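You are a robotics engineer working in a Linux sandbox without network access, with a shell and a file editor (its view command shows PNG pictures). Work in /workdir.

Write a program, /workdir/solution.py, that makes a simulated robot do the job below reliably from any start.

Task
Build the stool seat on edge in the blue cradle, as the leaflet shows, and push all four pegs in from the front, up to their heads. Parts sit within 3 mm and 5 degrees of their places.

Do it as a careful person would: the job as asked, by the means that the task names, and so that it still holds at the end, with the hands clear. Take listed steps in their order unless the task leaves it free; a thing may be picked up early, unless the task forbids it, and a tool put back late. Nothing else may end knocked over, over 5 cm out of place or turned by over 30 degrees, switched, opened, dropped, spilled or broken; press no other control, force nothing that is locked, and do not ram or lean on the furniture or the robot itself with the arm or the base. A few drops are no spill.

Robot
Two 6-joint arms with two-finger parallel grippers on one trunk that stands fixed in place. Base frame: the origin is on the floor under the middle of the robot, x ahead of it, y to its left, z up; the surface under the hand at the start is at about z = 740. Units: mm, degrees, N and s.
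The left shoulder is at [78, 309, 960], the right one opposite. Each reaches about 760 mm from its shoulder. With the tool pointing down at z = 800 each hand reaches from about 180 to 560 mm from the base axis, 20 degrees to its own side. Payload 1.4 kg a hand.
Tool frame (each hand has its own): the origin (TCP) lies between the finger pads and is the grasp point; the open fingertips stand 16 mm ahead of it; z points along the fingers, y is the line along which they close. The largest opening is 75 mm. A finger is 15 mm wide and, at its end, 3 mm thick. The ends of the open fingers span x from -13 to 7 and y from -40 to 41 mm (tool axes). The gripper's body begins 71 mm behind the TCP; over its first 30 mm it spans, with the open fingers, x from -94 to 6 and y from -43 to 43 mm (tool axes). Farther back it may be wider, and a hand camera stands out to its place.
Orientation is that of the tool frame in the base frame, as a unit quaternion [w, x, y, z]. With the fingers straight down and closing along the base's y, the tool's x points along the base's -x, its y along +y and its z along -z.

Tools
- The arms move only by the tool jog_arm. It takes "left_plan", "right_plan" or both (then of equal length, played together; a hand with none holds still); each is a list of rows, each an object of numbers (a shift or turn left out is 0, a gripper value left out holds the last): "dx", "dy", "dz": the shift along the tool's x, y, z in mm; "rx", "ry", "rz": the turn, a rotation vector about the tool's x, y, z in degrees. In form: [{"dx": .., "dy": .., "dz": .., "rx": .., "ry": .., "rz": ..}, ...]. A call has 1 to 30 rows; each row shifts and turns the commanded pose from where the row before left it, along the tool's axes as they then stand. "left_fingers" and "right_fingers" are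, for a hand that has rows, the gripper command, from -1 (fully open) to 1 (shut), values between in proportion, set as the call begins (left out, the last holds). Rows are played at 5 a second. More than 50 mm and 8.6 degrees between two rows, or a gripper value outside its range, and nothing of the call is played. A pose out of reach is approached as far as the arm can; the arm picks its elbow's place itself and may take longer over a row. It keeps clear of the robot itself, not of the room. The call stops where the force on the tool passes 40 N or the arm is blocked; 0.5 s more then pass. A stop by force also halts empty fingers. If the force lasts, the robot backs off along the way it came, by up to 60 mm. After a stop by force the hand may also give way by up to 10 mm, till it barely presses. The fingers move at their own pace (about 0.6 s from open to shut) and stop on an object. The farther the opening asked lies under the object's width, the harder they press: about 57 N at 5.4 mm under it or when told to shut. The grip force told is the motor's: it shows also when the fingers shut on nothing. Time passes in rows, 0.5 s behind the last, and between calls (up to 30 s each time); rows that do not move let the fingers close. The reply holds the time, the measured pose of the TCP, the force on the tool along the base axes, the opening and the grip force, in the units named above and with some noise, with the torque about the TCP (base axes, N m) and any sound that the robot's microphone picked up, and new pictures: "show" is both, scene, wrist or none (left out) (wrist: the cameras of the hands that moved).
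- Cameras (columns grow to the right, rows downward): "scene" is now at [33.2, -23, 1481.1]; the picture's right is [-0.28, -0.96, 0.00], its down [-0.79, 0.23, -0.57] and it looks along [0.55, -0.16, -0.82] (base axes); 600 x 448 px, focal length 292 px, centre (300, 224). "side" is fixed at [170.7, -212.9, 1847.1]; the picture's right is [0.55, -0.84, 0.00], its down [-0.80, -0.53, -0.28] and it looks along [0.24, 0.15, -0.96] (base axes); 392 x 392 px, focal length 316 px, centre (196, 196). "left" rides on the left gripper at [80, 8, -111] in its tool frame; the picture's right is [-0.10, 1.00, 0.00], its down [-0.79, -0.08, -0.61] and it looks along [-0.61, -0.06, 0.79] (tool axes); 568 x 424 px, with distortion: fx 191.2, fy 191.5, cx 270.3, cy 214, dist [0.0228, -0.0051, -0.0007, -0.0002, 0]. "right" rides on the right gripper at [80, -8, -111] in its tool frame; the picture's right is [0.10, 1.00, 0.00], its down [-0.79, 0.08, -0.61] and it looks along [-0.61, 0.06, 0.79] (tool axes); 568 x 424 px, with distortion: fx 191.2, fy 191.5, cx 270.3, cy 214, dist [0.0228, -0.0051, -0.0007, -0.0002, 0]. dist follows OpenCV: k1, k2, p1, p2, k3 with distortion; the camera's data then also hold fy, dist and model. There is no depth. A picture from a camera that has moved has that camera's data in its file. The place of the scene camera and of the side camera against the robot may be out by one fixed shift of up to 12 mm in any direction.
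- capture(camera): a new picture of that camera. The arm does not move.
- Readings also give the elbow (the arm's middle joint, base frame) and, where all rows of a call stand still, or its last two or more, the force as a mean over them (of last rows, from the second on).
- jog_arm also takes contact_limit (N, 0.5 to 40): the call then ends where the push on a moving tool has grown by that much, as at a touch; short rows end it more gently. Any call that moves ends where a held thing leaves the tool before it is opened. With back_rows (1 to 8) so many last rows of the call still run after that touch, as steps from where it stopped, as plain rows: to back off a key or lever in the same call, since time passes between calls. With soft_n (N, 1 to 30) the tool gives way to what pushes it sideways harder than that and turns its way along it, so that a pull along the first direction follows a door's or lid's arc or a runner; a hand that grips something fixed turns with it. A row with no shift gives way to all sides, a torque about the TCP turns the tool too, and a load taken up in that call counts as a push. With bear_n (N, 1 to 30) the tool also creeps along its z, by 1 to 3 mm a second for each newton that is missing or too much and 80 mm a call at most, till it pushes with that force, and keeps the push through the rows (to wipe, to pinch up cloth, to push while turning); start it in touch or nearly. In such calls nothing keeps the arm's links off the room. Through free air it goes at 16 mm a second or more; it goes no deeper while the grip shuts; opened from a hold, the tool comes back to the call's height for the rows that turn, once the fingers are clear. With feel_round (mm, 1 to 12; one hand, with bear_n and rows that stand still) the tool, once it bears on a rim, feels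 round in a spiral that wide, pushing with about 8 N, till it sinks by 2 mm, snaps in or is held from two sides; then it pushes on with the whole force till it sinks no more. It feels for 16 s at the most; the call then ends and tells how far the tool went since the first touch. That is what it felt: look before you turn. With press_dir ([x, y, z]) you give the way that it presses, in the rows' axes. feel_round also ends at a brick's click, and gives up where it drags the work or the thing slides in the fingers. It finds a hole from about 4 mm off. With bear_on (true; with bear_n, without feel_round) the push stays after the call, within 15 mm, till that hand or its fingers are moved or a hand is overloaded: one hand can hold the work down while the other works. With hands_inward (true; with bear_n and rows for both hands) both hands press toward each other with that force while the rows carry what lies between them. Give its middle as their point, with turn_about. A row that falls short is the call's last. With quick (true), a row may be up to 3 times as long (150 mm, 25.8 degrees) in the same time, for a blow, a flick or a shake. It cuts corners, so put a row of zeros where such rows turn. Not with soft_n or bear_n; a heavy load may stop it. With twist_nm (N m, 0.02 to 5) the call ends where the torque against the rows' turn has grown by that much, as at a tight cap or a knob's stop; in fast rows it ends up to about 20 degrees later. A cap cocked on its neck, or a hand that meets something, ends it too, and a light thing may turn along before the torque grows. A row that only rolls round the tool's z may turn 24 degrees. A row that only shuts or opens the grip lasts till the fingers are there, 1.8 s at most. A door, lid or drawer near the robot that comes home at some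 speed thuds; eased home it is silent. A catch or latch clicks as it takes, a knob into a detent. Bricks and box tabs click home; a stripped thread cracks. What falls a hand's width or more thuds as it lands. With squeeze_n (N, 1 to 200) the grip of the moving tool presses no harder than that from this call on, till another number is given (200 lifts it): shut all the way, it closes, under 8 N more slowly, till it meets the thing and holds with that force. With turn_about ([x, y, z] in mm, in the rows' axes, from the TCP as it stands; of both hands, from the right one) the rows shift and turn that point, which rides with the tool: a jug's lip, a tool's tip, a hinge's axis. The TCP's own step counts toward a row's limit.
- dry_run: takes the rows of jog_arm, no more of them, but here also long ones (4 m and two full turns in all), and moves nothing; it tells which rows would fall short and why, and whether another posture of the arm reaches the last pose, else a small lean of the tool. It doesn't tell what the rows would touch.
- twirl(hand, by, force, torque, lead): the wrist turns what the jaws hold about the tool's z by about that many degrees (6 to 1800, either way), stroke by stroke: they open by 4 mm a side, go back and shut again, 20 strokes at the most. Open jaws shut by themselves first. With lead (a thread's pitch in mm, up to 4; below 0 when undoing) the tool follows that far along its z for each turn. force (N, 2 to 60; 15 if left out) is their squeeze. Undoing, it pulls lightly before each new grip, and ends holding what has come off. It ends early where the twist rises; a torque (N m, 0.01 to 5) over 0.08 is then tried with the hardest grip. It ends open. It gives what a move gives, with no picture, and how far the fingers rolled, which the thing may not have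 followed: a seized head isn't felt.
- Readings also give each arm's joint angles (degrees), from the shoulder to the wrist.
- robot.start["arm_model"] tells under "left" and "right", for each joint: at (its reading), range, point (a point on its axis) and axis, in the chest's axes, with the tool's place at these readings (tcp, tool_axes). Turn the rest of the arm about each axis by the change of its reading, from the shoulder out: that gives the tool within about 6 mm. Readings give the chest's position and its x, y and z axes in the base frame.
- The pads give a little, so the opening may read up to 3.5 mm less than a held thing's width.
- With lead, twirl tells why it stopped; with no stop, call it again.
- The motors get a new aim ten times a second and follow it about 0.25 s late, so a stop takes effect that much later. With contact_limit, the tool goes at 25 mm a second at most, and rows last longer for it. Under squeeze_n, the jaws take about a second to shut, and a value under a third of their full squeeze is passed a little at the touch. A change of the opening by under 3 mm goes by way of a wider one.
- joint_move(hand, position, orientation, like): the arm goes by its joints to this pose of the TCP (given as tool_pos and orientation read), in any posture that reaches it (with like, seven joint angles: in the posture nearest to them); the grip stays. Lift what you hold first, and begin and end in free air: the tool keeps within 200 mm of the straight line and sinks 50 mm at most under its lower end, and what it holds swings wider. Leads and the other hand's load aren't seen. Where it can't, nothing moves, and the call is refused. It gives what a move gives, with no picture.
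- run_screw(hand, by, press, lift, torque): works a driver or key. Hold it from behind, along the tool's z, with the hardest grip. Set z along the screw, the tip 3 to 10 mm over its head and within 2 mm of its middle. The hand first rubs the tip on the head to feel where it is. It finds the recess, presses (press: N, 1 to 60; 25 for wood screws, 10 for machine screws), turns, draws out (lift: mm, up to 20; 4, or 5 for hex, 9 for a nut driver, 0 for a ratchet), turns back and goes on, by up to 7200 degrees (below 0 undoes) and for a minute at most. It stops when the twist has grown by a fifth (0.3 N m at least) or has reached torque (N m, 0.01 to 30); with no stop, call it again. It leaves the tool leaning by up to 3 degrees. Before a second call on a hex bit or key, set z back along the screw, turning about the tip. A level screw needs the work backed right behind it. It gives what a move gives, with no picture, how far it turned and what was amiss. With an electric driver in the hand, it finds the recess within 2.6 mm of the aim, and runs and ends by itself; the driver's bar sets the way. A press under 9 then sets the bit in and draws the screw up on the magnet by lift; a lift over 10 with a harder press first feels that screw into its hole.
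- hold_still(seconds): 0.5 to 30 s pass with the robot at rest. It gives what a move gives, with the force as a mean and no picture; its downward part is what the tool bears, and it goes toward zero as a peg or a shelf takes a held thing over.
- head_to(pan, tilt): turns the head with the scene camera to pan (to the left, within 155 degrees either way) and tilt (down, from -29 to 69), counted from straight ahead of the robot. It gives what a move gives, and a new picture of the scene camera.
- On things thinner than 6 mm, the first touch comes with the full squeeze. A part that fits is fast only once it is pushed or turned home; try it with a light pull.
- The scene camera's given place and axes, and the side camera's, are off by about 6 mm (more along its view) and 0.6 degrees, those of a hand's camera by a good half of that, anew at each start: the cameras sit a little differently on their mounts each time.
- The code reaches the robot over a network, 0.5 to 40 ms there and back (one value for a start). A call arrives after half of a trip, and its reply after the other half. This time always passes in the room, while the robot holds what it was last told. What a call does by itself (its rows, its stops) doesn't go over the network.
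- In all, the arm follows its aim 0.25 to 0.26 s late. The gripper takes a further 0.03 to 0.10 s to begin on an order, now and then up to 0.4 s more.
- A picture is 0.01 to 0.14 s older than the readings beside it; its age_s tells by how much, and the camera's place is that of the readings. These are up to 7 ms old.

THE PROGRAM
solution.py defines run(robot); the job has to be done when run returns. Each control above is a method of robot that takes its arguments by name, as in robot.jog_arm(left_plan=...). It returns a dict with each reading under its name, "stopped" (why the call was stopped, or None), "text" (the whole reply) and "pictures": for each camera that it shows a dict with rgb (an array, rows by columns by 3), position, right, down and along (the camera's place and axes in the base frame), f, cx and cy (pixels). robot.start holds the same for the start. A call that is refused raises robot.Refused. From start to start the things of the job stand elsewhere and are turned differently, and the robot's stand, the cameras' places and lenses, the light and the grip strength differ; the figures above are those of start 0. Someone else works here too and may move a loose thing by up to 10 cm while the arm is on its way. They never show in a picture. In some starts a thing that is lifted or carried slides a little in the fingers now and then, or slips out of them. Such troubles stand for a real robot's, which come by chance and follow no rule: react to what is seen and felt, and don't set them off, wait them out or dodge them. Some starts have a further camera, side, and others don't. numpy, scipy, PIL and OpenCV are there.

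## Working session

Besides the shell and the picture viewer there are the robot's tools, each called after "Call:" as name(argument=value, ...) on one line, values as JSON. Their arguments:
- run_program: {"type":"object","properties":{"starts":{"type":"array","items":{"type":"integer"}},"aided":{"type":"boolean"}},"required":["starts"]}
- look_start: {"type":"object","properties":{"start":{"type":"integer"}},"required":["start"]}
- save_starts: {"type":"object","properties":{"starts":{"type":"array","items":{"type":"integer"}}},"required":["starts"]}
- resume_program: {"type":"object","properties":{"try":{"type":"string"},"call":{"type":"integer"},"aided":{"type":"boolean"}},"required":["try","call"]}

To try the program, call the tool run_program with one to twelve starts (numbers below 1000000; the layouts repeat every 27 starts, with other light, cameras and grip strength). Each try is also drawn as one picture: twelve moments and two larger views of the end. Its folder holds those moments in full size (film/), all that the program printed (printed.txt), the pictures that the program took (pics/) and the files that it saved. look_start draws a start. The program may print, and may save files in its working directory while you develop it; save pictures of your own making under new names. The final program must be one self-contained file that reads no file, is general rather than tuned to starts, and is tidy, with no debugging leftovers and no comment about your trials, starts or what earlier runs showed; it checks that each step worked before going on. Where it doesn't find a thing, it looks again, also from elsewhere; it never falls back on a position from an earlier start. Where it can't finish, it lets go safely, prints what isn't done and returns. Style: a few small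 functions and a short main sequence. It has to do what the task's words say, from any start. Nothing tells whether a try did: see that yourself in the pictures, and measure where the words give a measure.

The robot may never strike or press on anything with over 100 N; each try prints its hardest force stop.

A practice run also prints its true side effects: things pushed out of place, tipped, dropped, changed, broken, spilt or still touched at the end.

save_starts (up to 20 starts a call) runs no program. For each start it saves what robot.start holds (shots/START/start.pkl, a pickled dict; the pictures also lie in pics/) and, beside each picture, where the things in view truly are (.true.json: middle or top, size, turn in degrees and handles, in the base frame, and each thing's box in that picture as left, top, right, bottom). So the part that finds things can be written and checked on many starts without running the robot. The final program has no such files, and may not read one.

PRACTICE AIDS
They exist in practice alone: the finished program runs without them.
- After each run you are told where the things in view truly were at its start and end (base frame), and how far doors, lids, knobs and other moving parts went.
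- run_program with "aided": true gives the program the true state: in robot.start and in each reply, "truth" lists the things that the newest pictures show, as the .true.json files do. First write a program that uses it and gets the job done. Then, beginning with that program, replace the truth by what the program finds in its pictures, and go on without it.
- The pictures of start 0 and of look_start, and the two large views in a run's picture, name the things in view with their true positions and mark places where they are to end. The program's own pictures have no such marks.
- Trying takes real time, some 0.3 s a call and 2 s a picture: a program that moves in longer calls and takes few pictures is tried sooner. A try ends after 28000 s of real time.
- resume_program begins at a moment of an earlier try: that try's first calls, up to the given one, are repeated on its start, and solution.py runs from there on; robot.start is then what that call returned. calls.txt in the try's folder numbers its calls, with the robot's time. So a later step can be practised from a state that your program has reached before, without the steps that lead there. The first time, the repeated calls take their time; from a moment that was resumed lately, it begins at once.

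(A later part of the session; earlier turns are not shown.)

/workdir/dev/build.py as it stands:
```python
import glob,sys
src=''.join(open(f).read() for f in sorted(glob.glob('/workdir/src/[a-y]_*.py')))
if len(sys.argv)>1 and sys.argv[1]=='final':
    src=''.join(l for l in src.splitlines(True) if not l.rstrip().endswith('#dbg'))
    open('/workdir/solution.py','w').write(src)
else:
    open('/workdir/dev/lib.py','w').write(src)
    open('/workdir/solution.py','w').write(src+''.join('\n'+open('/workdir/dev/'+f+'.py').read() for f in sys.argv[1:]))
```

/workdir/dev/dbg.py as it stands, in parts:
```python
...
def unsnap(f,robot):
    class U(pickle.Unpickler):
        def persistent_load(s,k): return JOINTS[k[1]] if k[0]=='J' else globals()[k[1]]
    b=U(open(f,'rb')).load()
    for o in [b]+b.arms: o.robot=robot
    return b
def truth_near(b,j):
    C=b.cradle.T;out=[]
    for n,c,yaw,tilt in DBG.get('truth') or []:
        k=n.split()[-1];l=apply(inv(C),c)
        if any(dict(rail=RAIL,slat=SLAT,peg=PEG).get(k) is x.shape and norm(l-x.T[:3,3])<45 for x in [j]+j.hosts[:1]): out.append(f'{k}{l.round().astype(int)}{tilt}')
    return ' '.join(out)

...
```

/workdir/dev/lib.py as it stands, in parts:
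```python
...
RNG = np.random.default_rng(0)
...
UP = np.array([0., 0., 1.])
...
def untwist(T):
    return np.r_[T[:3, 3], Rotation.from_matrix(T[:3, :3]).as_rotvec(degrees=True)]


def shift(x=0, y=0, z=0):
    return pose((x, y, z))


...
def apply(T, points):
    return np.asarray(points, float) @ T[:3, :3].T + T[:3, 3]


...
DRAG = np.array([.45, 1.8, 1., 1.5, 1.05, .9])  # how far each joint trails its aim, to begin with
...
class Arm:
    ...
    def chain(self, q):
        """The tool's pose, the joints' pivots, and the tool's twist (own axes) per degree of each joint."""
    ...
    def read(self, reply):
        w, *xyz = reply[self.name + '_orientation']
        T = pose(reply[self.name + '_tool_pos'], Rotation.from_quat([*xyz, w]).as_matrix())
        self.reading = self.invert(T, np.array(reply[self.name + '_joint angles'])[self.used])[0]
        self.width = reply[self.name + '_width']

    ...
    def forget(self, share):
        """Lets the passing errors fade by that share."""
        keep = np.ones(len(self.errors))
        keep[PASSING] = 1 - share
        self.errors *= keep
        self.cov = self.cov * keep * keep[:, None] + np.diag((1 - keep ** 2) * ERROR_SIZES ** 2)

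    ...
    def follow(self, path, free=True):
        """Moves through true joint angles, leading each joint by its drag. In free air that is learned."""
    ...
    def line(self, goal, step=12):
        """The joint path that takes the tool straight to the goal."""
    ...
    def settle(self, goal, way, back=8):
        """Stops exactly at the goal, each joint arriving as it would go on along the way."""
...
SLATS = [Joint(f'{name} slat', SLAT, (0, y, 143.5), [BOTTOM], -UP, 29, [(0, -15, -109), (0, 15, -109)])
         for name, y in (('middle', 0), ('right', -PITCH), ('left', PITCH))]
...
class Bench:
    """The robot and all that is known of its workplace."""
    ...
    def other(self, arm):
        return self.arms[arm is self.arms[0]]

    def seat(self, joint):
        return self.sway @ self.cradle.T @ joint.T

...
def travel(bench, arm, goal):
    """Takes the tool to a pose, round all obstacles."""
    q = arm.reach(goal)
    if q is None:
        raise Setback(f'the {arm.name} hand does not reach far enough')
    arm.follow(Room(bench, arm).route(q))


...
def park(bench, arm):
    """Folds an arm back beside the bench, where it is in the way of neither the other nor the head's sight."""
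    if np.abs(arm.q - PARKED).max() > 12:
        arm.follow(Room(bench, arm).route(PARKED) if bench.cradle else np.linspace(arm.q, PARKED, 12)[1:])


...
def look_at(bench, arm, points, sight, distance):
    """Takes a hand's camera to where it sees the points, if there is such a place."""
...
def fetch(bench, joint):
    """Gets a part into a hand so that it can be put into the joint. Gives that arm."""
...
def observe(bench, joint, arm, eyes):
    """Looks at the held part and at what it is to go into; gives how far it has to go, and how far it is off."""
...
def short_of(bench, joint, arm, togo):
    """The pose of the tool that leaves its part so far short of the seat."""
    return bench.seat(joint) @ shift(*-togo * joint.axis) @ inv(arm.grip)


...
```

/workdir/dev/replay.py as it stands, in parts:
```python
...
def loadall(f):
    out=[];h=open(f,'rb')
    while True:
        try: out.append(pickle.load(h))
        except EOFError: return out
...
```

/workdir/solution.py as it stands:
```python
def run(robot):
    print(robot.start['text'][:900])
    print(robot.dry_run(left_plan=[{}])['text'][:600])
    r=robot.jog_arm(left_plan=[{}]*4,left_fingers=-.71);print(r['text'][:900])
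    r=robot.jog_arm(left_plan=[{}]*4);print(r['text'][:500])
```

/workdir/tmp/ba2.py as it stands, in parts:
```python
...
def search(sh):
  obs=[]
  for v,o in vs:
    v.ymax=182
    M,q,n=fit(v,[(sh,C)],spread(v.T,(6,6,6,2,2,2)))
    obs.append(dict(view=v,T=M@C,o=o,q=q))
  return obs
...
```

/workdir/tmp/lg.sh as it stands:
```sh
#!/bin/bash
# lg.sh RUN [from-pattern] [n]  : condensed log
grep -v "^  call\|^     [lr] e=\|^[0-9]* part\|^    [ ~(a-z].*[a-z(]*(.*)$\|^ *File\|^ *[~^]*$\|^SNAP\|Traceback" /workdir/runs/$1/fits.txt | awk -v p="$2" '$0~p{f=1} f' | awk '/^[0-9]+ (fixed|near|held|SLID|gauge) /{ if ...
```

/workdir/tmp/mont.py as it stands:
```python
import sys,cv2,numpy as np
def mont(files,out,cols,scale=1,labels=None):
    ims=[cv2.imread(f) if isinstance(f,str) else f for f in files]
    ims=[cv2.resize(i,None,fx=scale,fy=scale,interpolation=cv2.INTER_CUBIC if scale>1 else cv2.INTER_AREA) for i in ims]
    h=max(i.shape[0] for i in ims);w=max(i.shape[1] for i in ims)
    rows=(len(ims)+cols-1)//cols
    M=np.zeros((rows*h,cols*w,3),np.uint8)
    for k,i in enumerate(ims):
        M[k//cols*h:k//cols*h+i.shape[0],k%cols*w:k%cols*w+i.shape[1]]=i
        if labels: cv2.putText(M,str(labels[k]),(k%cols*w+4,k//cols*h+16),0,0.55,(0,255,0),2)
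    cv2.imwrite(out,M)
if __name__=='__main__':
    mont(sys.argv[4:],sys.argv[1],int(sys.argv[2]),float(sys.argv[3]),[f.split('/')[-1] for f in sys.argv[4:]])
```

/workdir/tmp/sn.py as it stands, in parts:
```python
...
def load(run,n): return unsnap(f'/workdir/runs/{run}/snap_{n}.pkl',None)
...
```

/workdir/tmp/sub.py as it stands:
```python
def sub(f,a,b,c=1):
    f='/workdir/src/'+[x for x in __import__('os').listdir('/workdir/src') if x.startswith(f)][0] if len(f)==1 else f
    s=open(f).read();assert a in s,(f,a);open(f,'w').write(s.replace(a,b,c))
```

```bash
cd /workdir && grep -l "feel_round\|bear_n\|soft_n\|joint_move" runs/*/solution.py; grep -n "feel_round\|bear_n\|soft_n\|joint_move" runs/*/solution.py | cut -c1-220 | head -20; ls runs | head -30 | tr '\n' ' '; ls dev tmp | tr '\n' ' '
```

```text
003_start1 004_start9 005_start9 006_start9 007_start9 008_start8 008_start9 009_start1 010_start1 011_start1 012_start1 013_start1 014_start1 015_start1 016_start1 017_start1 018_start1 019_start1 020_start2 020_start25 020_start3 021_start0 021_start10 021_start13 021_start15 021_start19 021_start2 021_start21 021_start22 021_start4 dev: __pycache__ base0.py base1.py base2.py build.py dbg.py fake.py geo0.py kin0.py lib.py replay.py trk.py vis0.py x1.py x2.py x3.py x4.py x5.py x6.py x7.py x8.py x9.py  tmp: __pycache__ a.png ba1.py ba2.py ba3.py blur.py cal.py col.py cradleG.pkl crop.py det.py det2.py det3.py det4.py det5.py edges.py fing.py h1.py hold.py j1.py k1.py lg.sh m.jpg m.png m2.png mont.py obs6.pkl p2.py plan.py reach.py reach2.py rows.pkl rows.py rows2.py show.py sn.py sock.py sock2.py sub.py survey.pkl truth.py 
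```

```bash
cd /workdir && tmp/lg.sh 024_start1 "^104 " 40 260; ls runs/024_start*/snap* | awk -F/ '{a[$2]=a[$2]" "$3} END{for(k in a) print k, a[k]}' | sed 's/snap_//g;s/.pkl//g' | sort
```

```text
104 f0.54/275 h0.70/121 |picked [-0.2 -0.1 -0.5 0.1 -0.1 -0. ]
105 f0.70/520 n0.72/519 S0.69/236 | l [-6.1 0.2 49.4 -0.6 -1.3 1.6] [50.4 8.2] sway [ 0.7 0.1 0. -0. 0.5 0.1]
106 f0.65/521 n0.72/521 S0.75/200 | l [ 2. -0.8 28.6 0.2 2.7 -1.1] [28.8 3.1] sway [-0.2 0.2 -0. -0. 0.2 -0.1]
107 f0.70/492 n0.73/491 h0.66/182 | l [ 1.1 2.5 31.6 0.3 -1.4 -0. ] [32. 2.5] sway [ 0.4 0.1 0.2 0. 0.5 -0. ]
108 f0.61/519 n0.72/520 h0.69/171 | l [-0.8 -0.6 27.1 -0.4 1. -0.1] [27.7 1.3] sway [-0. 0.2 -0.1 0. 0.3 0.1]
109 f0.70/519 n0.72/518 h0.68/191 | l [-0.5 0.5 31.2 -0.5 1.1 0.4] [32. 1.4] sway [ 0.5 0. -0.1 0. 0.4 -0. ]
110 f0.65/489 n0.74/489 h0.68/168 | l [ 1.6 -0.1 28.3 0.1 0.1 0.2] [28.5 1.9] sway [ 0.3 -0.2 0.2 0. 0.3 -0.1]
111 f0.70/516 n0.74/516 h0.69/198 | l [ 0.3 -0.2 33.3 -0.3 0.8 0.3] [33.9 0.6] sway [ 0.3 0. -0.2 0. 0.4 0. ]
112 f0.66/482 n0.76/481 h0.71/168 | l [ 0.2 0.1 24. -0.3 -0.4 0.1] [24.5 0.4] sway [ 1.3 0.1 0.1 0.1 0.7 -0.3] | push 24.5 0 [14.8, 4.8, 4.4] slat[-13 2 144]0 rail[-13 3 263]1
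113 f0.33/449 n0.70/445 h0.69/226 | l [ 0.7 0.5 15.4 0.3 1. -0.1] [15.8 0.6] sway [-0.4 1.3 0.3 -0.2 -0. -0.4] | push 15.8 0 [13.4, 3.8, 4.9] slat[-14 3 144]1 rail[-14 4 255]1
114 f0.44/394 n0.72/392 h0.69/229 | l [ 0.3 0.2 7. -0.7 -0.6 0.1] [8. 0.6] sway [ 0.4 0.7 0.1 -0. 0.4 -0.4] | push 8.0 0 [4.6, 1.5, -0.6] slat[-14 3 144]0 rail[-14 3 246]2
115 f0.58/398 n0.72/398 h0.70/226 | l [ 0.5 -0. 8.7 0.1 -0.5 0.1] [8.8 0.7] sway [ 0.5 0.3 0.1 0.1 0.4 -0.4] | push 8.8 1 [2.3, 1.3, 0.1] slat[-14 2 144]0 rail[-14 3 248]1
116 f0.36/516 n0.55/516 g0.69/248 | gauge left 0.69 248 0.2 [ 0.4 -0.2 -0. 0.1 0.3 0.2] slat[-14 2 144]0 rail[-14 3 239]0 |## right peg of the bottom rail None |pick 1.1 left [487.77 210.76 756.19] [-20.5 0. 12. 0. 135. 0. ]
117 f0.53/881 |sight True 0.33 [486.65 208.18 756.07] [2.94 0.21 2.52 0.83 0.65 0.51]
118 f0.56/648 |sight False 0.03 [486.65 208.18 756.07] [2.94 0.21 2.52 0.83 0.65 0.51] |<run_path>.Setback: the part is not where it was

024_start0  121 178 186 219 237 243 269 28 56 90
024_start1  107 139 145 177 196 216 23 233 239 300 66
024_start15  136 155 174 24 54 98
024_start2  141 26 57 61 72 91
024_start20  127 133 179 182 188 216 23 58 97
024_start4  124 172 177 227 24 293 326 64 67
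024_start6  139 172 194 212 219 24 262 283 57 93
024_start9  108 131 22 51 87
```

```bash
cd /workdir && cp -r src src_v2 && cat > tmp/e1.py <<'EOF'
from sub import sub
sub('d','''            surprise = np.clip(self.aim - self.reading - self.bias - self.side * self.drag, -1.5, 1.5) * (run > .6)
            self.bias = np.clip(self.bias + .4 * surprise, -.5 * DRAG, .5 * DRAG)
            self.drag = np.clip(self.drag + .2 * surprise * self.side, .6 * DRAG, 1.4 * DRAG)
''','''            surprise = (self.aim - self.reading - self.bias - self.side * self.drag) * (run > .6)
            self.drag = np.clip(self.drag + .2 * surprise.clip(-1, 1) * self.side, .6 * DRAG, 1.4 * DRAG)
            if travel > 8:  # nothing was touched, so the motors' aim is not quite where it was thought to be
                self.aim, self.bias = self.aim - self.bias - .6 * surprise, np.zeros(6)
            else:
                self.bias = np.clip(self.bias + .4 * surprise, -.5 * DRAG, .5 * DRAG)
''')
sub('d','''            if reply['stopped'] or any(''','''            if reply['stopped'] or any('out of reach' in key for key in reply): log(reply['text'], self.aim, self.reading)  #dbg
            if reply['stopped'] or any(''')
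EOF
PYTHONPATH=tmp python3 tmp/e1.py
cat > dev/x1.py <<'EOF'
def run(robot):
    b=unsnap('/workdir/runs/024_start1/snap_66.pkl',Spy(robot))
    j=SLATS[0]
    a=fetch(b,j)
    o=b.other(a)
    park(b,o)
    travel(b,a,short_of(b,j,a,j.depth+25))
    side=np.sign(apply(inv(b.seat(j)),o.pivots[0])[1])
    pts=apply(b.seat(j),np.vstack([j.tips-k*j.axis for k in (28,40,55)]))
    print(look_at(b,o,pts,b.seat(j)[:3,:3]@(.45,-side,-.45),160))
    for off,kw in (((2.5,0),dict(bear_n=6,feel_round=4)),((-3,0),dict(bear_n=4,feel_round=4)),((0,0),dict(bear_n=4)),((1.5,2),dict(bear_n=4,soft_n=1))):
        for k in range(3):
            observe(b,j,a,[o,a])
            a.settle(shift(*off)@short_of(b,j,a,j.depth+3),-UP)
        print('before',observe(b,j,a,[o]),untwist(inv(b.seat(j))@a.T@a.grip).round(1),truth_near(b,j))
        t=b.robot.last['t']
        r=b.robot.jog_arm(**{a.name+'_plan':[{}]*20},press_dir=(-a.chain(a.reading)[0][2,:3]).tolist(),**kw)
        print(kw,round(r['t']-t,1),[l for l in r['text'].splitlines() if not l.startswith(('left_','right_','chest','head'))],r[a.name+'_ft_force'])
        a.read(r);print('lead',a.aim-a.reading)
        a.forget(1)
        print('after',observe(b,j,a,[o]),untwist(inv(b.seat(j))@a.T@a.grip).round(1),truth_near(b,j))
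        a.aim=a.reading.copy();a.side*=0;a.bias*=0
        a.follow(a.line(shift(z=50)@a.T),free=False)
        print('lifted',a.aim-a.reading-a.side*a.drag)
        T=a.chain(a.reading+(0,-3,0,0,0,0))[0];x=Rotation.from_matrix(T[:3,:3]).as_quat()
        aim=a.reading+(0,-3,0,0,0,0)
        r=b.robot.joint_move(hand=a.name,position=T[:3,3].tolist(),orientation=np.roll(x,1).tolist())
        a.read(r);a.aim=aim
        print('jm',r['t'],a.aim-a.reading)
        q=a.q
        a.follow(np.linspace(q,q+(3,-3,3,3,3,3),4)[1:],free=False)
        print('then',a.aim-a.reading-a.side*a.drag)
        travel(b,a,short_of(b,j,a,j.depth+25))
EOF
python3 dev/build.py dbg x1
```

```text
(no output)
```

Call:
resume_program(try="024_start1", call=66, aided=true)

```text
start 1: the program crashed; ended at 220 s after 28 calls; force stops 0; side effects: seat slat is still touched; picture: runs/026_start1/film.png
truly, at the start (base frame, mm): seat slat middle [431.0, 316.0, 859.0], turned -83.0 degrees; seat slat middle [511.0, 326.0, 859.0], turned -83.0 degrees; seat slat middle [590.0, 335.0, 859.0], turned -83.0 degrees; mortised rail middle [481.0, -316.0, 764.0], turned -13.0 degrees; square peg middle [474.0, 211.0, 756.0], turned -83.0 degrees; square peg middle [448.0, -237.0, 756.0], turned -103.0 degrees; mortised rail middle [514.0, -384.0, 764.0], turned -22.0 degrees; square peg middle [573.0, 222.0, 756.0], turned -83.0 degrees; square peg middle [546.0, -258.0, 756.0], turned -103.0 degrees; seat cradle middle [507.0, -20.0, 770.0], turned -90.0 degrees; parts board middle [482.0, -311.0, 744.0], turned -103.0 degrees; parts board middle [516.0, 281.0, 759.0], turned -83.0 degrees
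truly, at the end (base frame, mm): seat slat middle [511.0, -21.0, 898.0], turned -87.0 degrees; seat slat middle [511.0, 326.0, 859.0], turned -83.0 degrees; seat slat middle [590.0, 335.0, 859.0], turned -83.0 degrees; mortised rail middle [481.0, -316.0, 764.0], turned -13.0 degrees; square peg middle [474.0, 211.0, 756.0], turned -83.0 degrees; square peg middle [448.0, -238.0, 756.0], turned -101.0 degrees; mortised rail middle [502.0, -20.0, 792.0], turned 90.0 degrees; square peg middle [574.0, 222.0, 756.0], turned -83.0 degrees; square peg middle [546.0, -258.0, 756.0], turned -102.0 degrees; seat cradle middle [507.0, -20.0, 770.0], turned -90.0 degrees; parts board middle [482.0, -311.0, 744.0], turned -103.0 degrees; seat leaflet middle [788.0, -52.0, 873.0], turned -93.0 degrees; parts board middle [516.0, 281.0, 759.0], turned -83.0 degrees
True
before (np.float64(32.67860147585975), np.float64(1.7331001934384986)) [ 1.4  0.1 32.6  0.3 -0.1  0.3] slat[-14   2 176]1 rail[-14   2  49]0
{'bear_n': 6, 'feel_round': 4} 12.1 ['t: 219.6', "left hand out of reach, approached as far as the arm can: row 12, 14, 15, 16, 20 (row 12: the arm would meet the robot's body; short by 0.0 mm and 0.0 degrees)", "left joints allow a turn about the tool's z of: [0.0, -90.0]", 'the left tool went since the first touch: [-1.0, 2.3, -15.3]'] [1.0, 0.5, 3.5]
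lead [ 0.08 -2.7  -0.48  8.17 -1.58  0.83]
Traceback (most recent call last):
  File "solution.py", line 1567, in run
    print('after',observe(b,j,a,[o]),untwist(inv(b.seat(j))@a.T@a.grip).round(1),truth_near(b,j))
                  ~~~~~~~^^^^^^^^^^^
  File "solution.py", line 1307, in observe
    looks, seen = [view_work(bench, joint, eye) for eye in eyes], False
                   ~~~~~~~~~^^^^^^^^^^^^^^^^^^^
  File "solution.py", line 1301, in view_work
    raise Setback('the work is not to be seen in its place')
<run_path>.Setback: the work is not to be seen in its place
```

```bash
cd /workdir && ls runs/026_start1/ov | tail -3; tmp/lg.sh 026_start1 "" 40 260; python3 tmp/mont.py tmp/m.jpg 2 0.5 $(ls runs/026_start1/ov/*.jpg | tail -2)
```

```text
011.jpg
012.jpg
013.jpg
 |pick 1.5 left [446.13 313.88 859.36] [ -4. 0. -23. 0. 112. 0.]1 f0.58/335 |sight True 0.61 [445.1 314.05 864.05] [1.32 0.11 0.4 0.07 0.29 0.64]
2 f0.55/187 |sight True 0.69 [445.17 314.1 864.07] [0.96 0.09 0.27 0.09 0.35 0.68]
3 f0.59/96 |sight True 0.44 [445.07 313.79 864.17] [0.74 0.06 0.3 0.07 0.25 0.56] |miss [-5.7 0.1 4.6 0.1 -1.5 -0.4]
4 f0.60/112 |sight True 0.44 [445.69 313.82 863.97] [0.75 0.06 0.3 0.08 0.29 0.58] |miss [2.3 0.5 0.2 0.2 0.4 0.1]
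5 f0.55/144 h0.64/191 |picked [-2.3 -0.5 1.6 -2.6 0.9 -0.4]
6 f0.64/621 n0.87/173
7 f0.66/377 n0.80/311
6 S0.75/61 | r [-8. 2.4 49.3 0.4 -1.7 -3.2] [49.5 5.6] sway [ 1.1 0. -0.1 -0. 0.4 0.2]
7 h0.72/198 | l [-7.8 3.1 48.7 0.2 -2.1 -3.1] [48.8 4.6] sway [ 0.4 -0.1 0.1 0.1 0.4 0. ]
8 f0.61/617 n0.83/172
9 f0.61/499 n0.70/437
8 h0.66/63 | r [ 3.5 -0.6 32.2 -0. 0.3 -0.3] [32.3 3. ] sway [ 1. 0.2 0. -0. 0.3 0.2]
9 h0.69/197 | l [ 4. -0.4 32.5 -0.1 0. -0.4] [32.5 4. ] sway [ 0.2 -0.2 0. 0.1 0.2 0.1]
10 f0.63/614 n0.85/167
11 f0.64/439 n0.71/424
10 h0.71/62 | r [ 1.1 -0.7 29.7 0.3 0.2 0. ] [29.8 0.7] sway [ 0.9 0.1 -0. 0. 0.2 0.1]
11 h0.69/200 | l [ 2.1 -1. 29.5 0.2 0.8 -0.1] [29.5 0.6] sway [-0.3 -0.1 0. 0. -0.2 0. ]
12 f0.60/616 n0.85/168 h0.72/61 | r [ 1.4 0.1 32.6 0.3 -0.1 0.3] [32.7 1.7] sway [ 1.5 -0.1 0. 0. 0.2 0. ]
13 f0.54/619 n0.42/172
```

View /workdir/tmp/m.jpg

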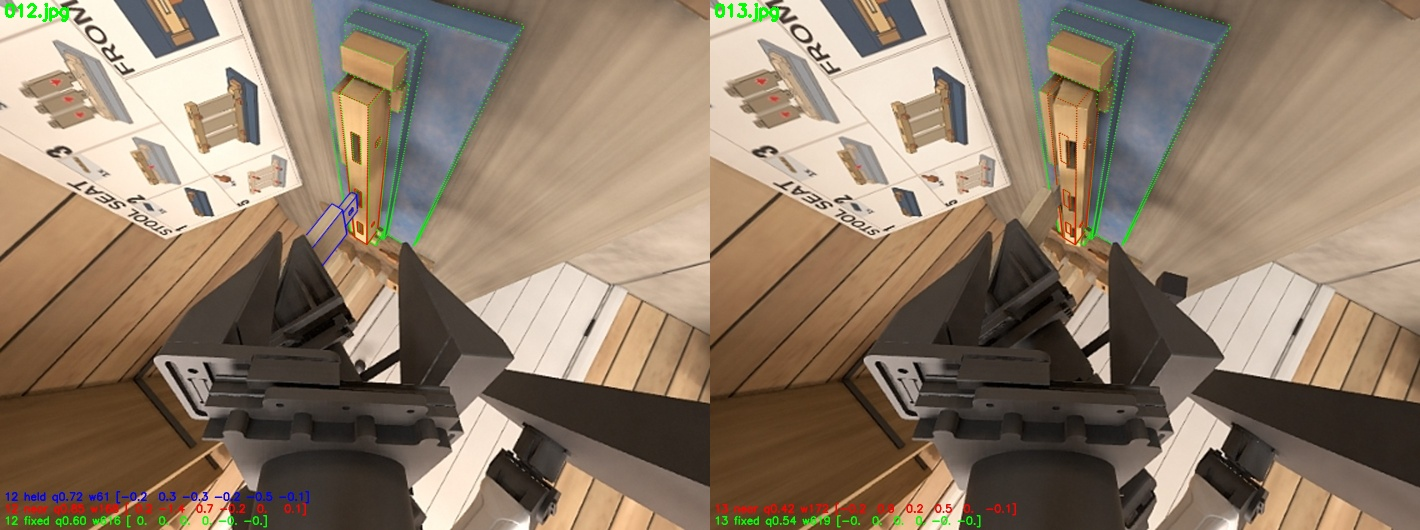

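```bash
cd /workdir && grep -n "reach" runs/024_start*/fits.txt | grep call | cut -c1-200; cat > tmp/j2.py <<'EOF'
import sys;sys.path[:0]=['/workdir/dev','/workdir/tmp']
from replay import *
for run in ('024_start9','026_start1'):
    J=loadall(f'/workdir/runs/{run}/joints.pkl')
    L=[l for l in open(f'/workdir/runs/{run}/fits.txt') if ' e=[' in l or ('call' in l and 'reach' in l)]
    k=0;last={}
    for l in L:
        if ' e=[' in l: last[J[k]['arm']]=J[k];k+=1
        else:
            print(run,l[:70])
            for a in last: print(a,last[a]['q'].round(),last[a]['T'][:3,3].round(),last[a]['T'][:3,2])
EOF
python3 tmp/j2.py; python3 - <<'EOF'
import pickle
s=pickle.load(open('/workdir/shots/0/start.pkl','rb'));print(s['arm_model']['left']['range']);print([k for k in s if k!='pictures'])
EOF
```

```text
runs/024_start4/fits.txt:189:  call 67 jog_arm t=164.8  ['left hand out of reach, approached as far as the arm can'] w=75.3,34.4 
runs/024_start9/fits.txt:541:  call 166 jog_arm t=319.0  ['left hand out of reach, approached as far as the arm can'] w=63.9,33.6 
024_start9   call 166 jog_arm t=319.0  ['left hand out of reach, approached as fa
left [ 47.  49.  90. -35. 132.  11.] [566. -59. 903.] [ 0.98 -0.06 -0.18]
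right [-38.   2.  97.  78.  90. -30.] [ 250. -464. 1021.] [ 0.04 -0.04 -1.  ]
026_start1   call 27 jog_arm t=219.6  ['left hand out of reach, approached as far
right [ 24.   5. 137. -10.  73. -58.] [ 465. -131.  903.] [ 0.54  0.56 -0.62]
left [ 46.  37. 103. -18. 133.  23.] [518. -24. 892.] [ 0.92  0.02 -0.39]
[[-148.0, 173.0], [-88.0, 118.0], [0.0, 0.0], [2.0, 175.0], [-88.0, 88.0], [2.0, 178.0], [-118.0, 118.0]]
['stopped', 'text', 't', 'left_tool_pos', 'left_orientation', 'left_ft_force', 'left_torque', 'left_width', 'left_gripper_force', 'left_joint angles', 'left_elbow', 'right_tool_pos', 'right_orientation', 'right_ft_force', 'right_torque', 'right_width', 'right_gripper_force', 'right_joint angles', 'right_elbow', 'chest position', 'chest axes', 'head pan, tilt', 'arm_model']
```

```bash
cd /workdir && cat > dev/x2.py <<'EOF'
def run(robot):
    b=Bench(Spy(robot));out=[]
    for a in b.arms: park(b,a)
    for a in b.arms:
        for q5 in (8,25,45,65,90,115,135,155,172):
            for q6 in (-110,-80,-50,-25,0,25,50,80,110):
                for d in (-1,1):
                    q0=np.r_[-20,20,100,0,q5,q6]
                    mid=np.r_[-20,20,100,0,90,q6/2]
                    path=[*np.linspace(a.aim,mid,5)[1:],*np.linspace(mid,q0,5)[1:]]+[q0+(0,0,0,d*k,0,0) for k in range(4,88,4)]
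                    P=[a.chain(q)[0] for q in [a.aim,*path]]
                    rows=[dict(zip(('dx','dy','dz','rx','ry','rz'),untwist(inv(x)@y).tolist())) for x,y in zip(P,P[1:])]
                    r=robot.dry_run(**{a.name+'_plan':rows})
                    out.append((a.name,q5,q6,d,r['text']))
        pickle.dump(out,open('dry.pkl','wb'))
    print(out[0][-1]);print(out[80][-1])
EOF
python3 dev/build.py dbg x2
```

```text
(no output)
```

Call:
run_program(starts=[1])

```text
start 1: the program ran to its end; ended at 14 s after 325 calls; force stops 0; side effects: none; picture: runs/027_start1/film.png
truly, at the start (base frame, mm): seat slat middle [431.0, 316.0, 859.0], turned -83.0 degrees; seat slat middle [511.0, 326.0, 859.0], turned -83.0 degrees; seat slat middle [590.0, 335.0, 859.0], turned -83.0 degrees; mortised rail middle [481.0, -316.0, 764.0], turned -13.0 degrees; square peg middle [474.0, 211.0, 756.0], turned -83.0 degrees; square peg middle [448.0, -237.0, 756.0], turned -103.0 degrees; mortised rail middle [514.0, -384.0, 764.0], turned -22.0 degrees; square peg middle [573.0, 222.0, 756.0], turned -83.0 degrees; square peg middle [546.0, -258.0, 756.0], turned -103.0 degrees; seat cradle middle [507.0, -20.0, 770.0], turned -90.0 degrees; parts board middle [482.0, -311.0, 744.0], turned -103.0 degrees; parts board middle [516.0, 281.0, 759.0], turned -83.0 degrees
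truly, at the end (base frame, mm): seat slat middle [431.0, 316.0, 859.0], turned -83.0 degrees; seat slat middle [511.0, 326.0, 859.0], turned -83.0 degrees; seat slat middle [590.0, 335.0, 859.0], turned -83.0 degrees; mortised rail middle [481.0, -316.0, 764.0], turned -13.0 degrees; square peg middle [474.0, 211.0, 756.0], turned -83.0 degrees; square peg middle [448.0, -237.0, 756.0], turned -103.0 degrees; mortised rail middle [514.0, -384.0, 764.0], turned -22.0 degrees; square peg middle [573.0, 222.0, 756.0], turned -83.0 degrees; square peg middle [546.0, -258.0, 756.0], turned -103.0 degrees; parts board middle [482.0, -311.0, 744.0], turned -103.0 degrees; parts board middle [516.0, 281.0, 759.0], turned -83.0 degrees
every row is in reach
every row is in reach
```

```bash
cd /workdir && python3 - <<'EOF'
import pickle,re
D=pickle.load(open('runs/027_start1/dry.pkl','rb'))
for arm in ('left','right'):
  for d in (-1,1):
    print(arm,d)
    for q5 in (8,25,45,65,90,115,135,155,172):
        row=[]
        for n,a,b,dd,t in D:
            if (n,a,dd)==(arm,q5,d):
                m=re.search(r'row (\d+)',t) if 'every row' not in t else None
                row.append('   .  ' if not m else f"{d*4*(int(m.group(1))-8):5d}{'B' if 'body' in t else 'r'}")
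        print(q5,''.join(row),sep='\t')
print([t for *_,t in D if 'every' not in t][:3])
EOF
```

```text
left -1
8	   .     .     .     .     .     .     .     .     .  
25	   .     .     .     .     .     .     .     .     .  
45	   .     .     .     .     .     .     .     .     .  
65	   .     .     .     .     .     .     .     .     .  
90	   .     .     .     .     .     .     .     .     .  
115	   .     .     .     .     .     .     .     .     .  
135	   .     .     .     .     .     .     .     .     .  
155	   .     .     .     .     .     .     .     .     .  
172	   .     .     .     .     .     .     .     .     .  
left 1
8	   .     .     .     .     .     .     .     .     .  
25	   .     .     .     .     .     .     .     .     .  
45	   .     .     .     .     .     .     .     .     .  
65	   .     .     .     .     .     .     .     .     .  
90	   .     .     .     .     .     .     .     .     .  
115	   .     .     .     .     .     .     .     .     .  
135	   .     .     .     .     .     .     .     .     .  
155	   .     .     .     .     .     .     .     .     .  
172	   .     .     .     .     .     .     .     .     .  
right -1
8	   .     .     .     .     .     .     .     .     .  
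25	   .     .     .     .     .     .     .     .     .  
45	   .     .     .     .     .     .     .     .     .  
65	   .     .     .     .     .     .     .     .     .  
90	   .     .     .     .     .     .     .     .     .  
115	   .     .     .     .     .     .     .     .     .  
135	   .     .     .     .     .     .     .     .     .  
155	   .     .     .     .     .     .     .     .     .  
172	   .     .     .     .     .     .     .     .     .  
right 1
8	   .     .     .     .     .     .     .     .     .  
25	   .     .     .     .     .     .     .     .     .  
45	   .     .     .     .     .     .     .     .     .  
65	   .     .     .     .     .     .     .     .     .  
90	   .     .     .     .     .     .     .     .     .  
115	   .     .     .     .     .     .     .     .     .  
135	   .     .     .     .     .     .     .     .     .  
155	   .     .     .     .     .     .     .     .     .  
172	   .     .     .     .     .     .     .     .     .  
[]
```

```bash
cd /workdir && cat > dev/x2.py <<'EOF'
import re
def run(robot):
    b=Bench(Spy(robot));out=[]
    for a in b.arms: park(b,a)
    a=b.arms[0]
    for n in range(260):
        if n<80: q0=np.array([47,49,90,-35,132,11])+RNG.normal(size=6)*(6,6,8,12,8,10)*(n>0)
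        elif n<120: q0=np.array([46,37,103,-26,133,23])+RNG.normal(size=6)*(6,6,8,12,8,10)*(n>80)
        else: q0=RNG.uniform((-40,-20,40,-80,30,-100),(80,80,170,85,150,100))
        path=np.linspace(a.aim,q0,31)[1:]
        P=[a.chain(q)[0] for q in [a.aim,*path]]
        rows=[dict(zip(('dx','dy','dz','rx','ry','rz'),untwist(inv(x)@y).tolist())) for x,y in zip(P,P[1:])]
        try: t=robot.dry_run(**{a.name+'_plan':rows})['text']
        except robot.Refused as e: t='every refused'
        out.append((path,t))
        if 'every' not in t:
            k=int(re.search(r'row (\d+)',t).group(1))-1
            log(n,path[k].round(),P[k+1][:3,3].round(),t[:150])
    pickle.dump(out,open('dry.pkl','wb'))
EOF
python3 dev/build.py dbg x2
```

```text
(no output)
```

Call:
resume_program(try="027_start1", call=0)

```text
refused: call: 1 to 325 in that try
```

Call:
run_program(starts=[9])

```text
start 9: the program ran to its end; ended at 4 s after 260 calls; force stops 0; side effects: none; picture: runs/028_start9/film.png
truly, at the start (base frame, mm): seat slat middle [460.0, 286.0, 859.0], turned -95.0 degrees; seat slat middle [540.0, 279.0, 859.0], turned -95.0 degrees; seat slat middle [619.0, 273.0, 859.0], turned -95.0 degrees; mortised rail middle [507.0, -342.0, 764.0], turned 0.0 degrees; square peg middle [481.0, 174.0, 756.0], turned -95.0 degrees; square peg middle [458.0, -272.0, 756.0], turned -90.0 degrees; mortised rail middle [507.0, -410.0, 764.0], turned 0.0 degrees; square peg middle [580.0, 165.0, 756.0], turned -95.0 degrees; square peg middle [558.0, -272.0, 756.0], turned -90.0 degrees; parts board middle [507.0, -337.0, 744.0], turned -90.0 degrees; parts board middle [536.0, 235.0, 759.0], turned -95.0 degrees
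truly, at the end (base frame, mm): seat slat middle [460.0, 286.0, 859.0], turned -95.0 degrees; seat slat middle [540.0, 279.0, 859.0], turned -95.0 degrees; seat slat middle [619.0, 273.0, 859.0], turned -95.0 degrees; mortised rail middle [507.0, -342.0, 764.0], turned 0.0 degrees; square peg middle [481.0, 174.0, 756.0], turned -95.0 degrees; square peg middle [458.0, -272.0, 756.0], turned -90.0 degrees; mortised rail middle [507.0, -410.0, 764.0], turned 0.0 degrees; square peg middle [580.0, 165.0, 756.0], turned -95.0 degrees; square peg middle [558.0, -272.0, 756.0], turned -90.0 degrees; parts board middle [507.0, -337.0, 744.0], turned -90.0 degrees; parts board middle [536.0, 235.0, 759.0], turned -95.0 degrees
```

```bash
cd /workdir && grep -v "^  call" runs/028_start9/fits.txt | sed 's/  */ /g' | cut -c1-170 | head -50; grep -vc "^  call" runs/028_start9/fits.txt
```

```text
121 [ 67. 56. 60. 62. 64. -49.] [ 199. -145. 814.] left hand would fall short: row 27, 28, 29, 30 (row 27: the arm would meet the robot's body; short by 12.0 mm and 1.0 d
122 [ 47. 52. 146. -48. 118. -8.] [309. 154. 658.] left hand would fall short: row 28, 29, 30 (row 28: the arm would meet the robot's body; short by 6.0 mm and 1.0 degree
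130 [ 64. 58. 117. -31. 110. 41.] [274. -82. 647.] left hand would fall short: row 26, 27, 28, 29, 30 (row 26: the arm would meet the robot's body; short by 12.0 mm and 1
133 [ 38. 19. 139. 32. 84. -45.] [208. 198. 772.] left hand would fall short: row 22, 23, 24, 25, 26, 27, 28, 29, 30 (row 22: the arm would meet the robot's body; short b
135 [ 8. 62. 156. -43. 34. -64.] [185. 164. 654.] left hand would fall short: row 30 (row 30: the arm would meet the robot's body; short by 4.0 mm and 1.0 degrees; no cle
141 [ 53. 31. 127. 6. 121. 54.] [313. 61. 749.] left hand would fall short: row 26, 27, 28, 29, 30 (row 26: the arm would meet the robot's body; short by 3.0 mm and 0.0 d
151 [-15. 50. 138. 3. 120. -42.] [200. 452. 688.] left hand would fall short: row 24, 25, 26, 27, 28, 29, 30 (row 24: the arm would meet the robot's body; short by 4.0 mm
158 [ 16. 28. 131. 50. 73. -9.] [178. 222. 801.] left hand would fall short: row 16, 17, 18, 19, 20, 21, 22, 23, 24, 25, 26, 27, 28, 29, 30 (row 16: the arm would meet th
160 [-13. 41. 123. 70. 65. -37.] [174. 280. 831.] left hand would fall short: row 16, 17, 18, 19, 20, 21, 22, 23, 24, 25, 26, 27, 28, 29, 30 (row 16: the arm would meet t
174 [-19. 33. 121. 69. 86. 9.] [187. 322. 843.] left hand would fall short: row 12, 13, 14, 15, 16, 17, 18, 19, 20, 21, 22, 23, 24, 25, 26, 27, 28, 29, 30 (row 12: the ar
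177 [-23. 16. 146. 6. 72. -32.] [293. 370. 759.] left hand would fall short: row 27, 28, 29, 30 (row 27: the arm would meet the robot's body; short by 9.0 mm and 1.0 degr
178 [ 56. 25. 161. -25. 120. -42.] [263. 194. 747.] left hand would fall short: row 29, 30 (row 29: the arm would meet the robot's body; short by 8.0 mm and 3.0 degrees; 
184 [ 37. 42. 123. 53. 80. -69.] [189. 218. 752.] left hand would fall short: row 25, 26, 27, 28, 29, 30 (row 25: the arm would meet the robot's body; short by 11.0 mm an
185 [ 52. 14. 128. 83. 113. 74.] [143. 234. 896.] left hand would fall short: row 28, 29, 30 (row 28: the arm would meet the robot's body; short by 6.0 mm and 3.0 degrees
187 [-28. 38. 114. 81. 108. -3.] [155. 410. 876.] left hand would fall short: row 17, 18, 19, 20, 21, 22, 23, 24, 25, 26, 27, 28, 29, 30 (row 17: the arm would meet the r
191 [ 39. 1. 161. -17. 126. -11.] [311. 231. 818.] left hand would fall short: row 28, 29, 30 (row 28: the arm would meet the robot's body; short by 3.0 mm and 1.0 degree
192 [ 5. 35. 122. 68. 81. 18.] [181. 251. 839.] left hand would fall short: row 13, 14, 15, 16, 17, 18, 19, 20, 21, 22, 23, 24, 25, 26, 27, 28, 29, 30 (row 13: the arm wo
211 [ 5. -3. 140. 49. 88. -5.] [210. 284. 852.] left hand would fall short: row 18, 19, 20, 21, 22, 23, 24, 25, 26, 27, 28, 29, 30 (row 18: the arm would meet the robot's
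213 [ 10. 36. 124. 63. 81. -8.] [179. 259. 819.] left hand would fall short: row 15, 16, 17, 18, 19, 20, 21, 22, 23, 24, 25, 26, 27, 28, 29, 30 (row 15: the arm would mee
219 [ 18. 17. 130. 75. 79. -26.] [141. 261. 888.] left hand would fall short: row 26, 27, 28, 29, 30 (row 26: the arm would meet the robot's body; short by 9.0 mm and 2.0
224 [-29. 32. 116. 75. 90. -54.] [179. 406. 848.] left hand would fall short: row 11, 12, 13, 14, 15, 16, 17, 18, 19, 20, 21, 22, 23, 24, 25, 26, 27, 28, 29, 30 (row 11: 
225 [ 38. 52. 156. -53. 123. -33.] [300. 251. 680.] left hand would fall short: row 26, 27, 28, 29, 30 (row 26: the arm would meet the robot's body; short by 7.0 mm and 2
227 [ -8. 29. 128. 70. 119. -22.] [164. 409. 874.] left hand would fall short: row 15, 16, 17, 18, 19, 20, 21, 22, 23, 24, 25, 26, 27, 28, 30 (row 15: the arm would meet 
228 [ -1. 31. 122. 72. 99. 55.] [192. 292. 839.] left hand would fall short: row 23, 24, 25, 26, 27, 28, 29, 30 (row 23: the arm would meet the robot's body; short by 9.0
229 [ 7. 54. 165. -57. 113. 73.] [255. 303. 652.] left hand would fall short: row 28, 29, 30 (row 28: the arm would meet the robot's body; short by 6.0 mm and 3.0 degrees
230 [ 67. 67. 76. -13. 91. 94.] [ 269. -309. 746.] left hand would fall short: row 30 (row 30: the arm would meet the robot's body; short by 35.0 mm and 3.0 degrees; no c
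232 [ 50. 54. 147. -19. 121. 48.] [209. 214. 632.] left hand would fall short: row 23, 24, 25, 26, 27, 28, 29, 30 (row 23: the arm would meet the robot's body; short by 1
233 [63. 41. 89. 23. 53. 86.] [ 166. -207. 887.] left hand would fall short: row 27, 28, 29, 30 (row 27: the arm would meet the robot's body; short by 18.0 mm and 2.0 deg
234 [ 17. 11. 136. 53. 78. 43.] [179. 195. 842.] left hand would fall short: row 19, 20, 21, 22, 23, 24, 25, 26, 27, 28, 29, 30 (row 19: the arm would meet the robot's bo
237 [-38. 0. 157. 24. 52. -90.] [233. 348. 789.] left hand would fall short: row 26, 27, 28, 29, 30 (row 26: the arm would meet the robot's body; short by 8.0 mm and 3.0 
241 [ 44. 39. 154. -6. 83. -41.] [158. 215. 676.] left hand would fall short: row 26, 27, 28, 29, 30 (row 26: the arm would meet the robot's body; short by 10.0 mm and 2.
243 [-31. 44. 125. 28. 94. -19.] [214. 424. 704.] left hand would fall short: row 19, 20, 21, 22, 23, 24, 25, 26, 27, 28, 29, 30 (row 19: the arm would meet the robot's b
244 [-33. 12. 157. 21. 43. 9.] [221. 255. 816.] left hand would fall short: row 29, 30 (row 29: the arm would meet the robot's body; short by 7.0 mm and 2.0 degrees; no c
246 [ 7. 27. 128. 63. 84. -61.] [193. 304. 820.] left hand would fall short: row 15, 16, 17, 18, 19, 20, 21, 22, 23, 24, 25, 26, 27, 28, 29, 30 (row 15: the arm would mee
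249 [ 46. 39. 120. 48. 94. -12.] [204. 179. 764.] left hand would fall short: row 23, 24, 25, 26, 27, 28, 29, 30 (row 23: the arm would meet the robot's body; short by 4.
250 [ 69. 35. 93. -55. 56. 88.] [ 142. -289. 1125.] left hand would fall short: row 28, 29, 30 (row 28: the arm would meet the other arm; short by 5.0 mm and 1.0 degrees;
251 [ 65. -17. 55. 37. 60. 26.] [ 78. 27. 1461.] left hand would fall short: row 27, 28, 29, 30 (row 27: the arm would meet the robot's body; short by 6.0 mm and 1.0 degr
37
```

```bash
cd /workdir && cat tmp/plan.py; cat dev/fake.py; cat tmp/det4.py | head -50; head -30 tmp/det3.py
```

```text
import sys,time;sys.path[:0]=['/workdir/dev','/workdir/tmp']
import lib
from fake import *
lib.log=lambda *a:None
def job(s):
    b=fake(s);out=[];pr=[];t=time.time()
    for a in b.arms: a.reading=PARKED.astype(float)
    for j in JOINTS:
        fit={a:costs(placings(b,j,a,GRASPS[j.shape])) for a in b.arms};txt=''.join(a.name[0].upper() for a in b.arms if fit[a])+':'
        try: a,p,g,T=best_pick(b,j.shape,fit)
        except Setback: out.append(txt+'NOPICK');b.built[j]=0;continue
        c=picks(b,p,a,[g])[g][0];b.loose.remove(p);txt+=a.name[0]+f'{c:.0f}'
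        for k in range(3):
            h=Grasp(g.T@twist(RNG.normal(size=6)*[1.5,0,1.5,0,1.5,0]),g.width,0);pl=placings(b,j,a,[h],4)
            if pl: txt+=f'+{pl[h][0]:.0f}';break
            plan=meeting(b,j.shape,a,{h:0},takings(j.shape,a,b.other(a),fit))
            if not plan: txt+='LAY';break
            a=b.other(a);g=plan[2];txt+=f'>{plan[0]:.0f}'
        else: txt+='LOOP'
        out.append(txt);b.built[j]=0
        try: pr.append(prodding(b,j)[0].name[0])
        except Setback: pr.append('-')
    return f'{s} {time.time()-t:.0f}s '+' '.join(out)+' '+''.join(pr)
if __name__=='__main__':
    from multiprocessing import Pool
    for r in Pool(2).imap(job,list(map(int,sys.argv[1:])) or range(27)): print(r,flush=True)
import sys,pickle,time; sys.path[:0]=['/workdir/dev','/workdir/tmp']
from lib import *
from truth import things
np.set_printoptions(suppress=True,precision=1,linewidth=200)
CR={8:(507,-20),9:(557,-70),10:(557,-70),11:(507,30),15:(507,80),16:(507,-70),17:(507,-20),18:(507,-20),19:(507,-70),21:(507,80),22:(507,30),26:(507,80)}
def true_parts(s):
    out=[];cr=None
    for t in things(s):
        k=t['name'].split()[-1];T=shift(*t['centre'])@turn(z=t['yaw']+90)
        if k=='cradle': cr=shift(0,0,-30)@T
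        if k=='rail': out.append(Part(RAIL,T@turn(y=90*(t['tilt']>45))))
        if k=='slat': out.append(Part(SLAT,T))
        if k=='peg': out.append(Part(PEG,T))
    return Part(CRADLE,cr if cr is not None else shift(*CR[s],740)),out
def fake(s):
    class R: start=pickle.load(open(f'/workdir/shots/{s}/start.pkl','rb'))
    b=Bench(R);b.cradle,b.loose=true_parts(s);b.sockets=[Part(SOCKET,p.T) for p in b.loose if p.shape is SLAT]
    return b
from det3 import *
def job(s):
    b=fake(s);parts=b.loose;b.loose=[];b.sockets=[];t=time.time();out=[];O=[]
    for n,v in views_of(s):
        b.loose=[];O+=sightings(b,v)
        if n=='L': continue
        take_stock(b,O);o=[]
        for P in b.loose:
            e=min(((norm(p.T[:3,3]-P.T[:3,3]),min(norm(untwist(inv(p.T@S)@P.T)[3:]) for S in SYMMETRIES[P.shape]),i) for i,p in enumerate(parts) if p.shape is P.shape))
            o.append({RAIL:'r',SLAT:'s',PEG:'p'}[P.shape]+f'{P.score:.2f}'[1:]+(f'(!{e[0]:.0f},{e[1]:.0f})' if e[0]>9 or e[1]>5 else ''))
        out.append(' '.join(sorted(o)))
    b.missing=lambda k:1;take_stock(b,O)
    F=[{RAIL:'r',SLAT:'s',PEG:'p'}[P.shape]+f'{P.score:.2f}'[1:] for P in b.loose if min(norm(p.T[:3,3]-P.T[:3,3]) for p in parts if p.shape is P.shape)>25]
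    return f'{s} {time.time()-t:.0f}s '+' | '.join(out)+' | F '+' '.join(F[:4])
if __name__=='__main__':
    from multiprocessing import Pool
    print(*Pool(2).map(job,list(DATA)),sep='\n')
import sys,pickle,time,glob; sys.path[:0]=['/workdir/dev','/workdir/tmp']
import lib
from lib import *
from mont import mont
from fake import true_parts,fake
from replay import draw
np.set_printoptions(suppress=True,precision=2,linewidth=200)
lib.note=lambda *a:None
DATA=pickle.load(open('/workdir/tmp/survey.pkl','rb'))
def views_of(s):
    d=DATA[s];cr,parts=true_parts(s)
    v0=View(d['scene2']);T=cr.T
    f=max((Fit(v0,[(CRADLE,T)],T,spread(10,10,8,.5,.5,1),start=RNG.normal(size=6)) for _ in range(10)),key=lambda f:f.quality);v0.T=shift(*-(f.move@T-T)[:3,3])@v0.T
    views=[('S',v0)]
    for n,w in zip('LR',d['wrist']):
        v=View(w);v.T=w['T'];v.blockers=hand_bodies(w['hand'],75);views.append((n,v))
    return views
def job(s):
  rows=[]
  b=fake(s);parts=b.loose;b.loose=[];b.sockets=[];cr=b.cradle
  def possible(p):
      x,y,z=apply(inv(cr.T),p).T;return (x>-200)&(x<np.where(abs(y)<230,170,300))&(abs(y)<580)&((z>15)==((abs(x)<70)&(abs(y)<140)))
  for n,v in views_of(s):
    for kind,k0 in((RAIL,'rail'),(SLAT,'slat'),(PEG,'peg')):
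        if kind is PEG and n=='S': continue
        for r,(shape,rest) in enumerate(RESTS[kind]):
            for T in candidates(v,kind,shape,rest,740+np.array([0,9,9,20]),possible):
                i0=min(range(len(parts)),key=lambda i:norm(parts[i].T[:3,3]-T[:3,3]))
                b.loose=[p for i,p in enumerate(parts) if i!=i0 and p.shape is SLAT and kind is SLAT]
                sc,P=confirm(b,v,kind,shape,T);T=P.T
```

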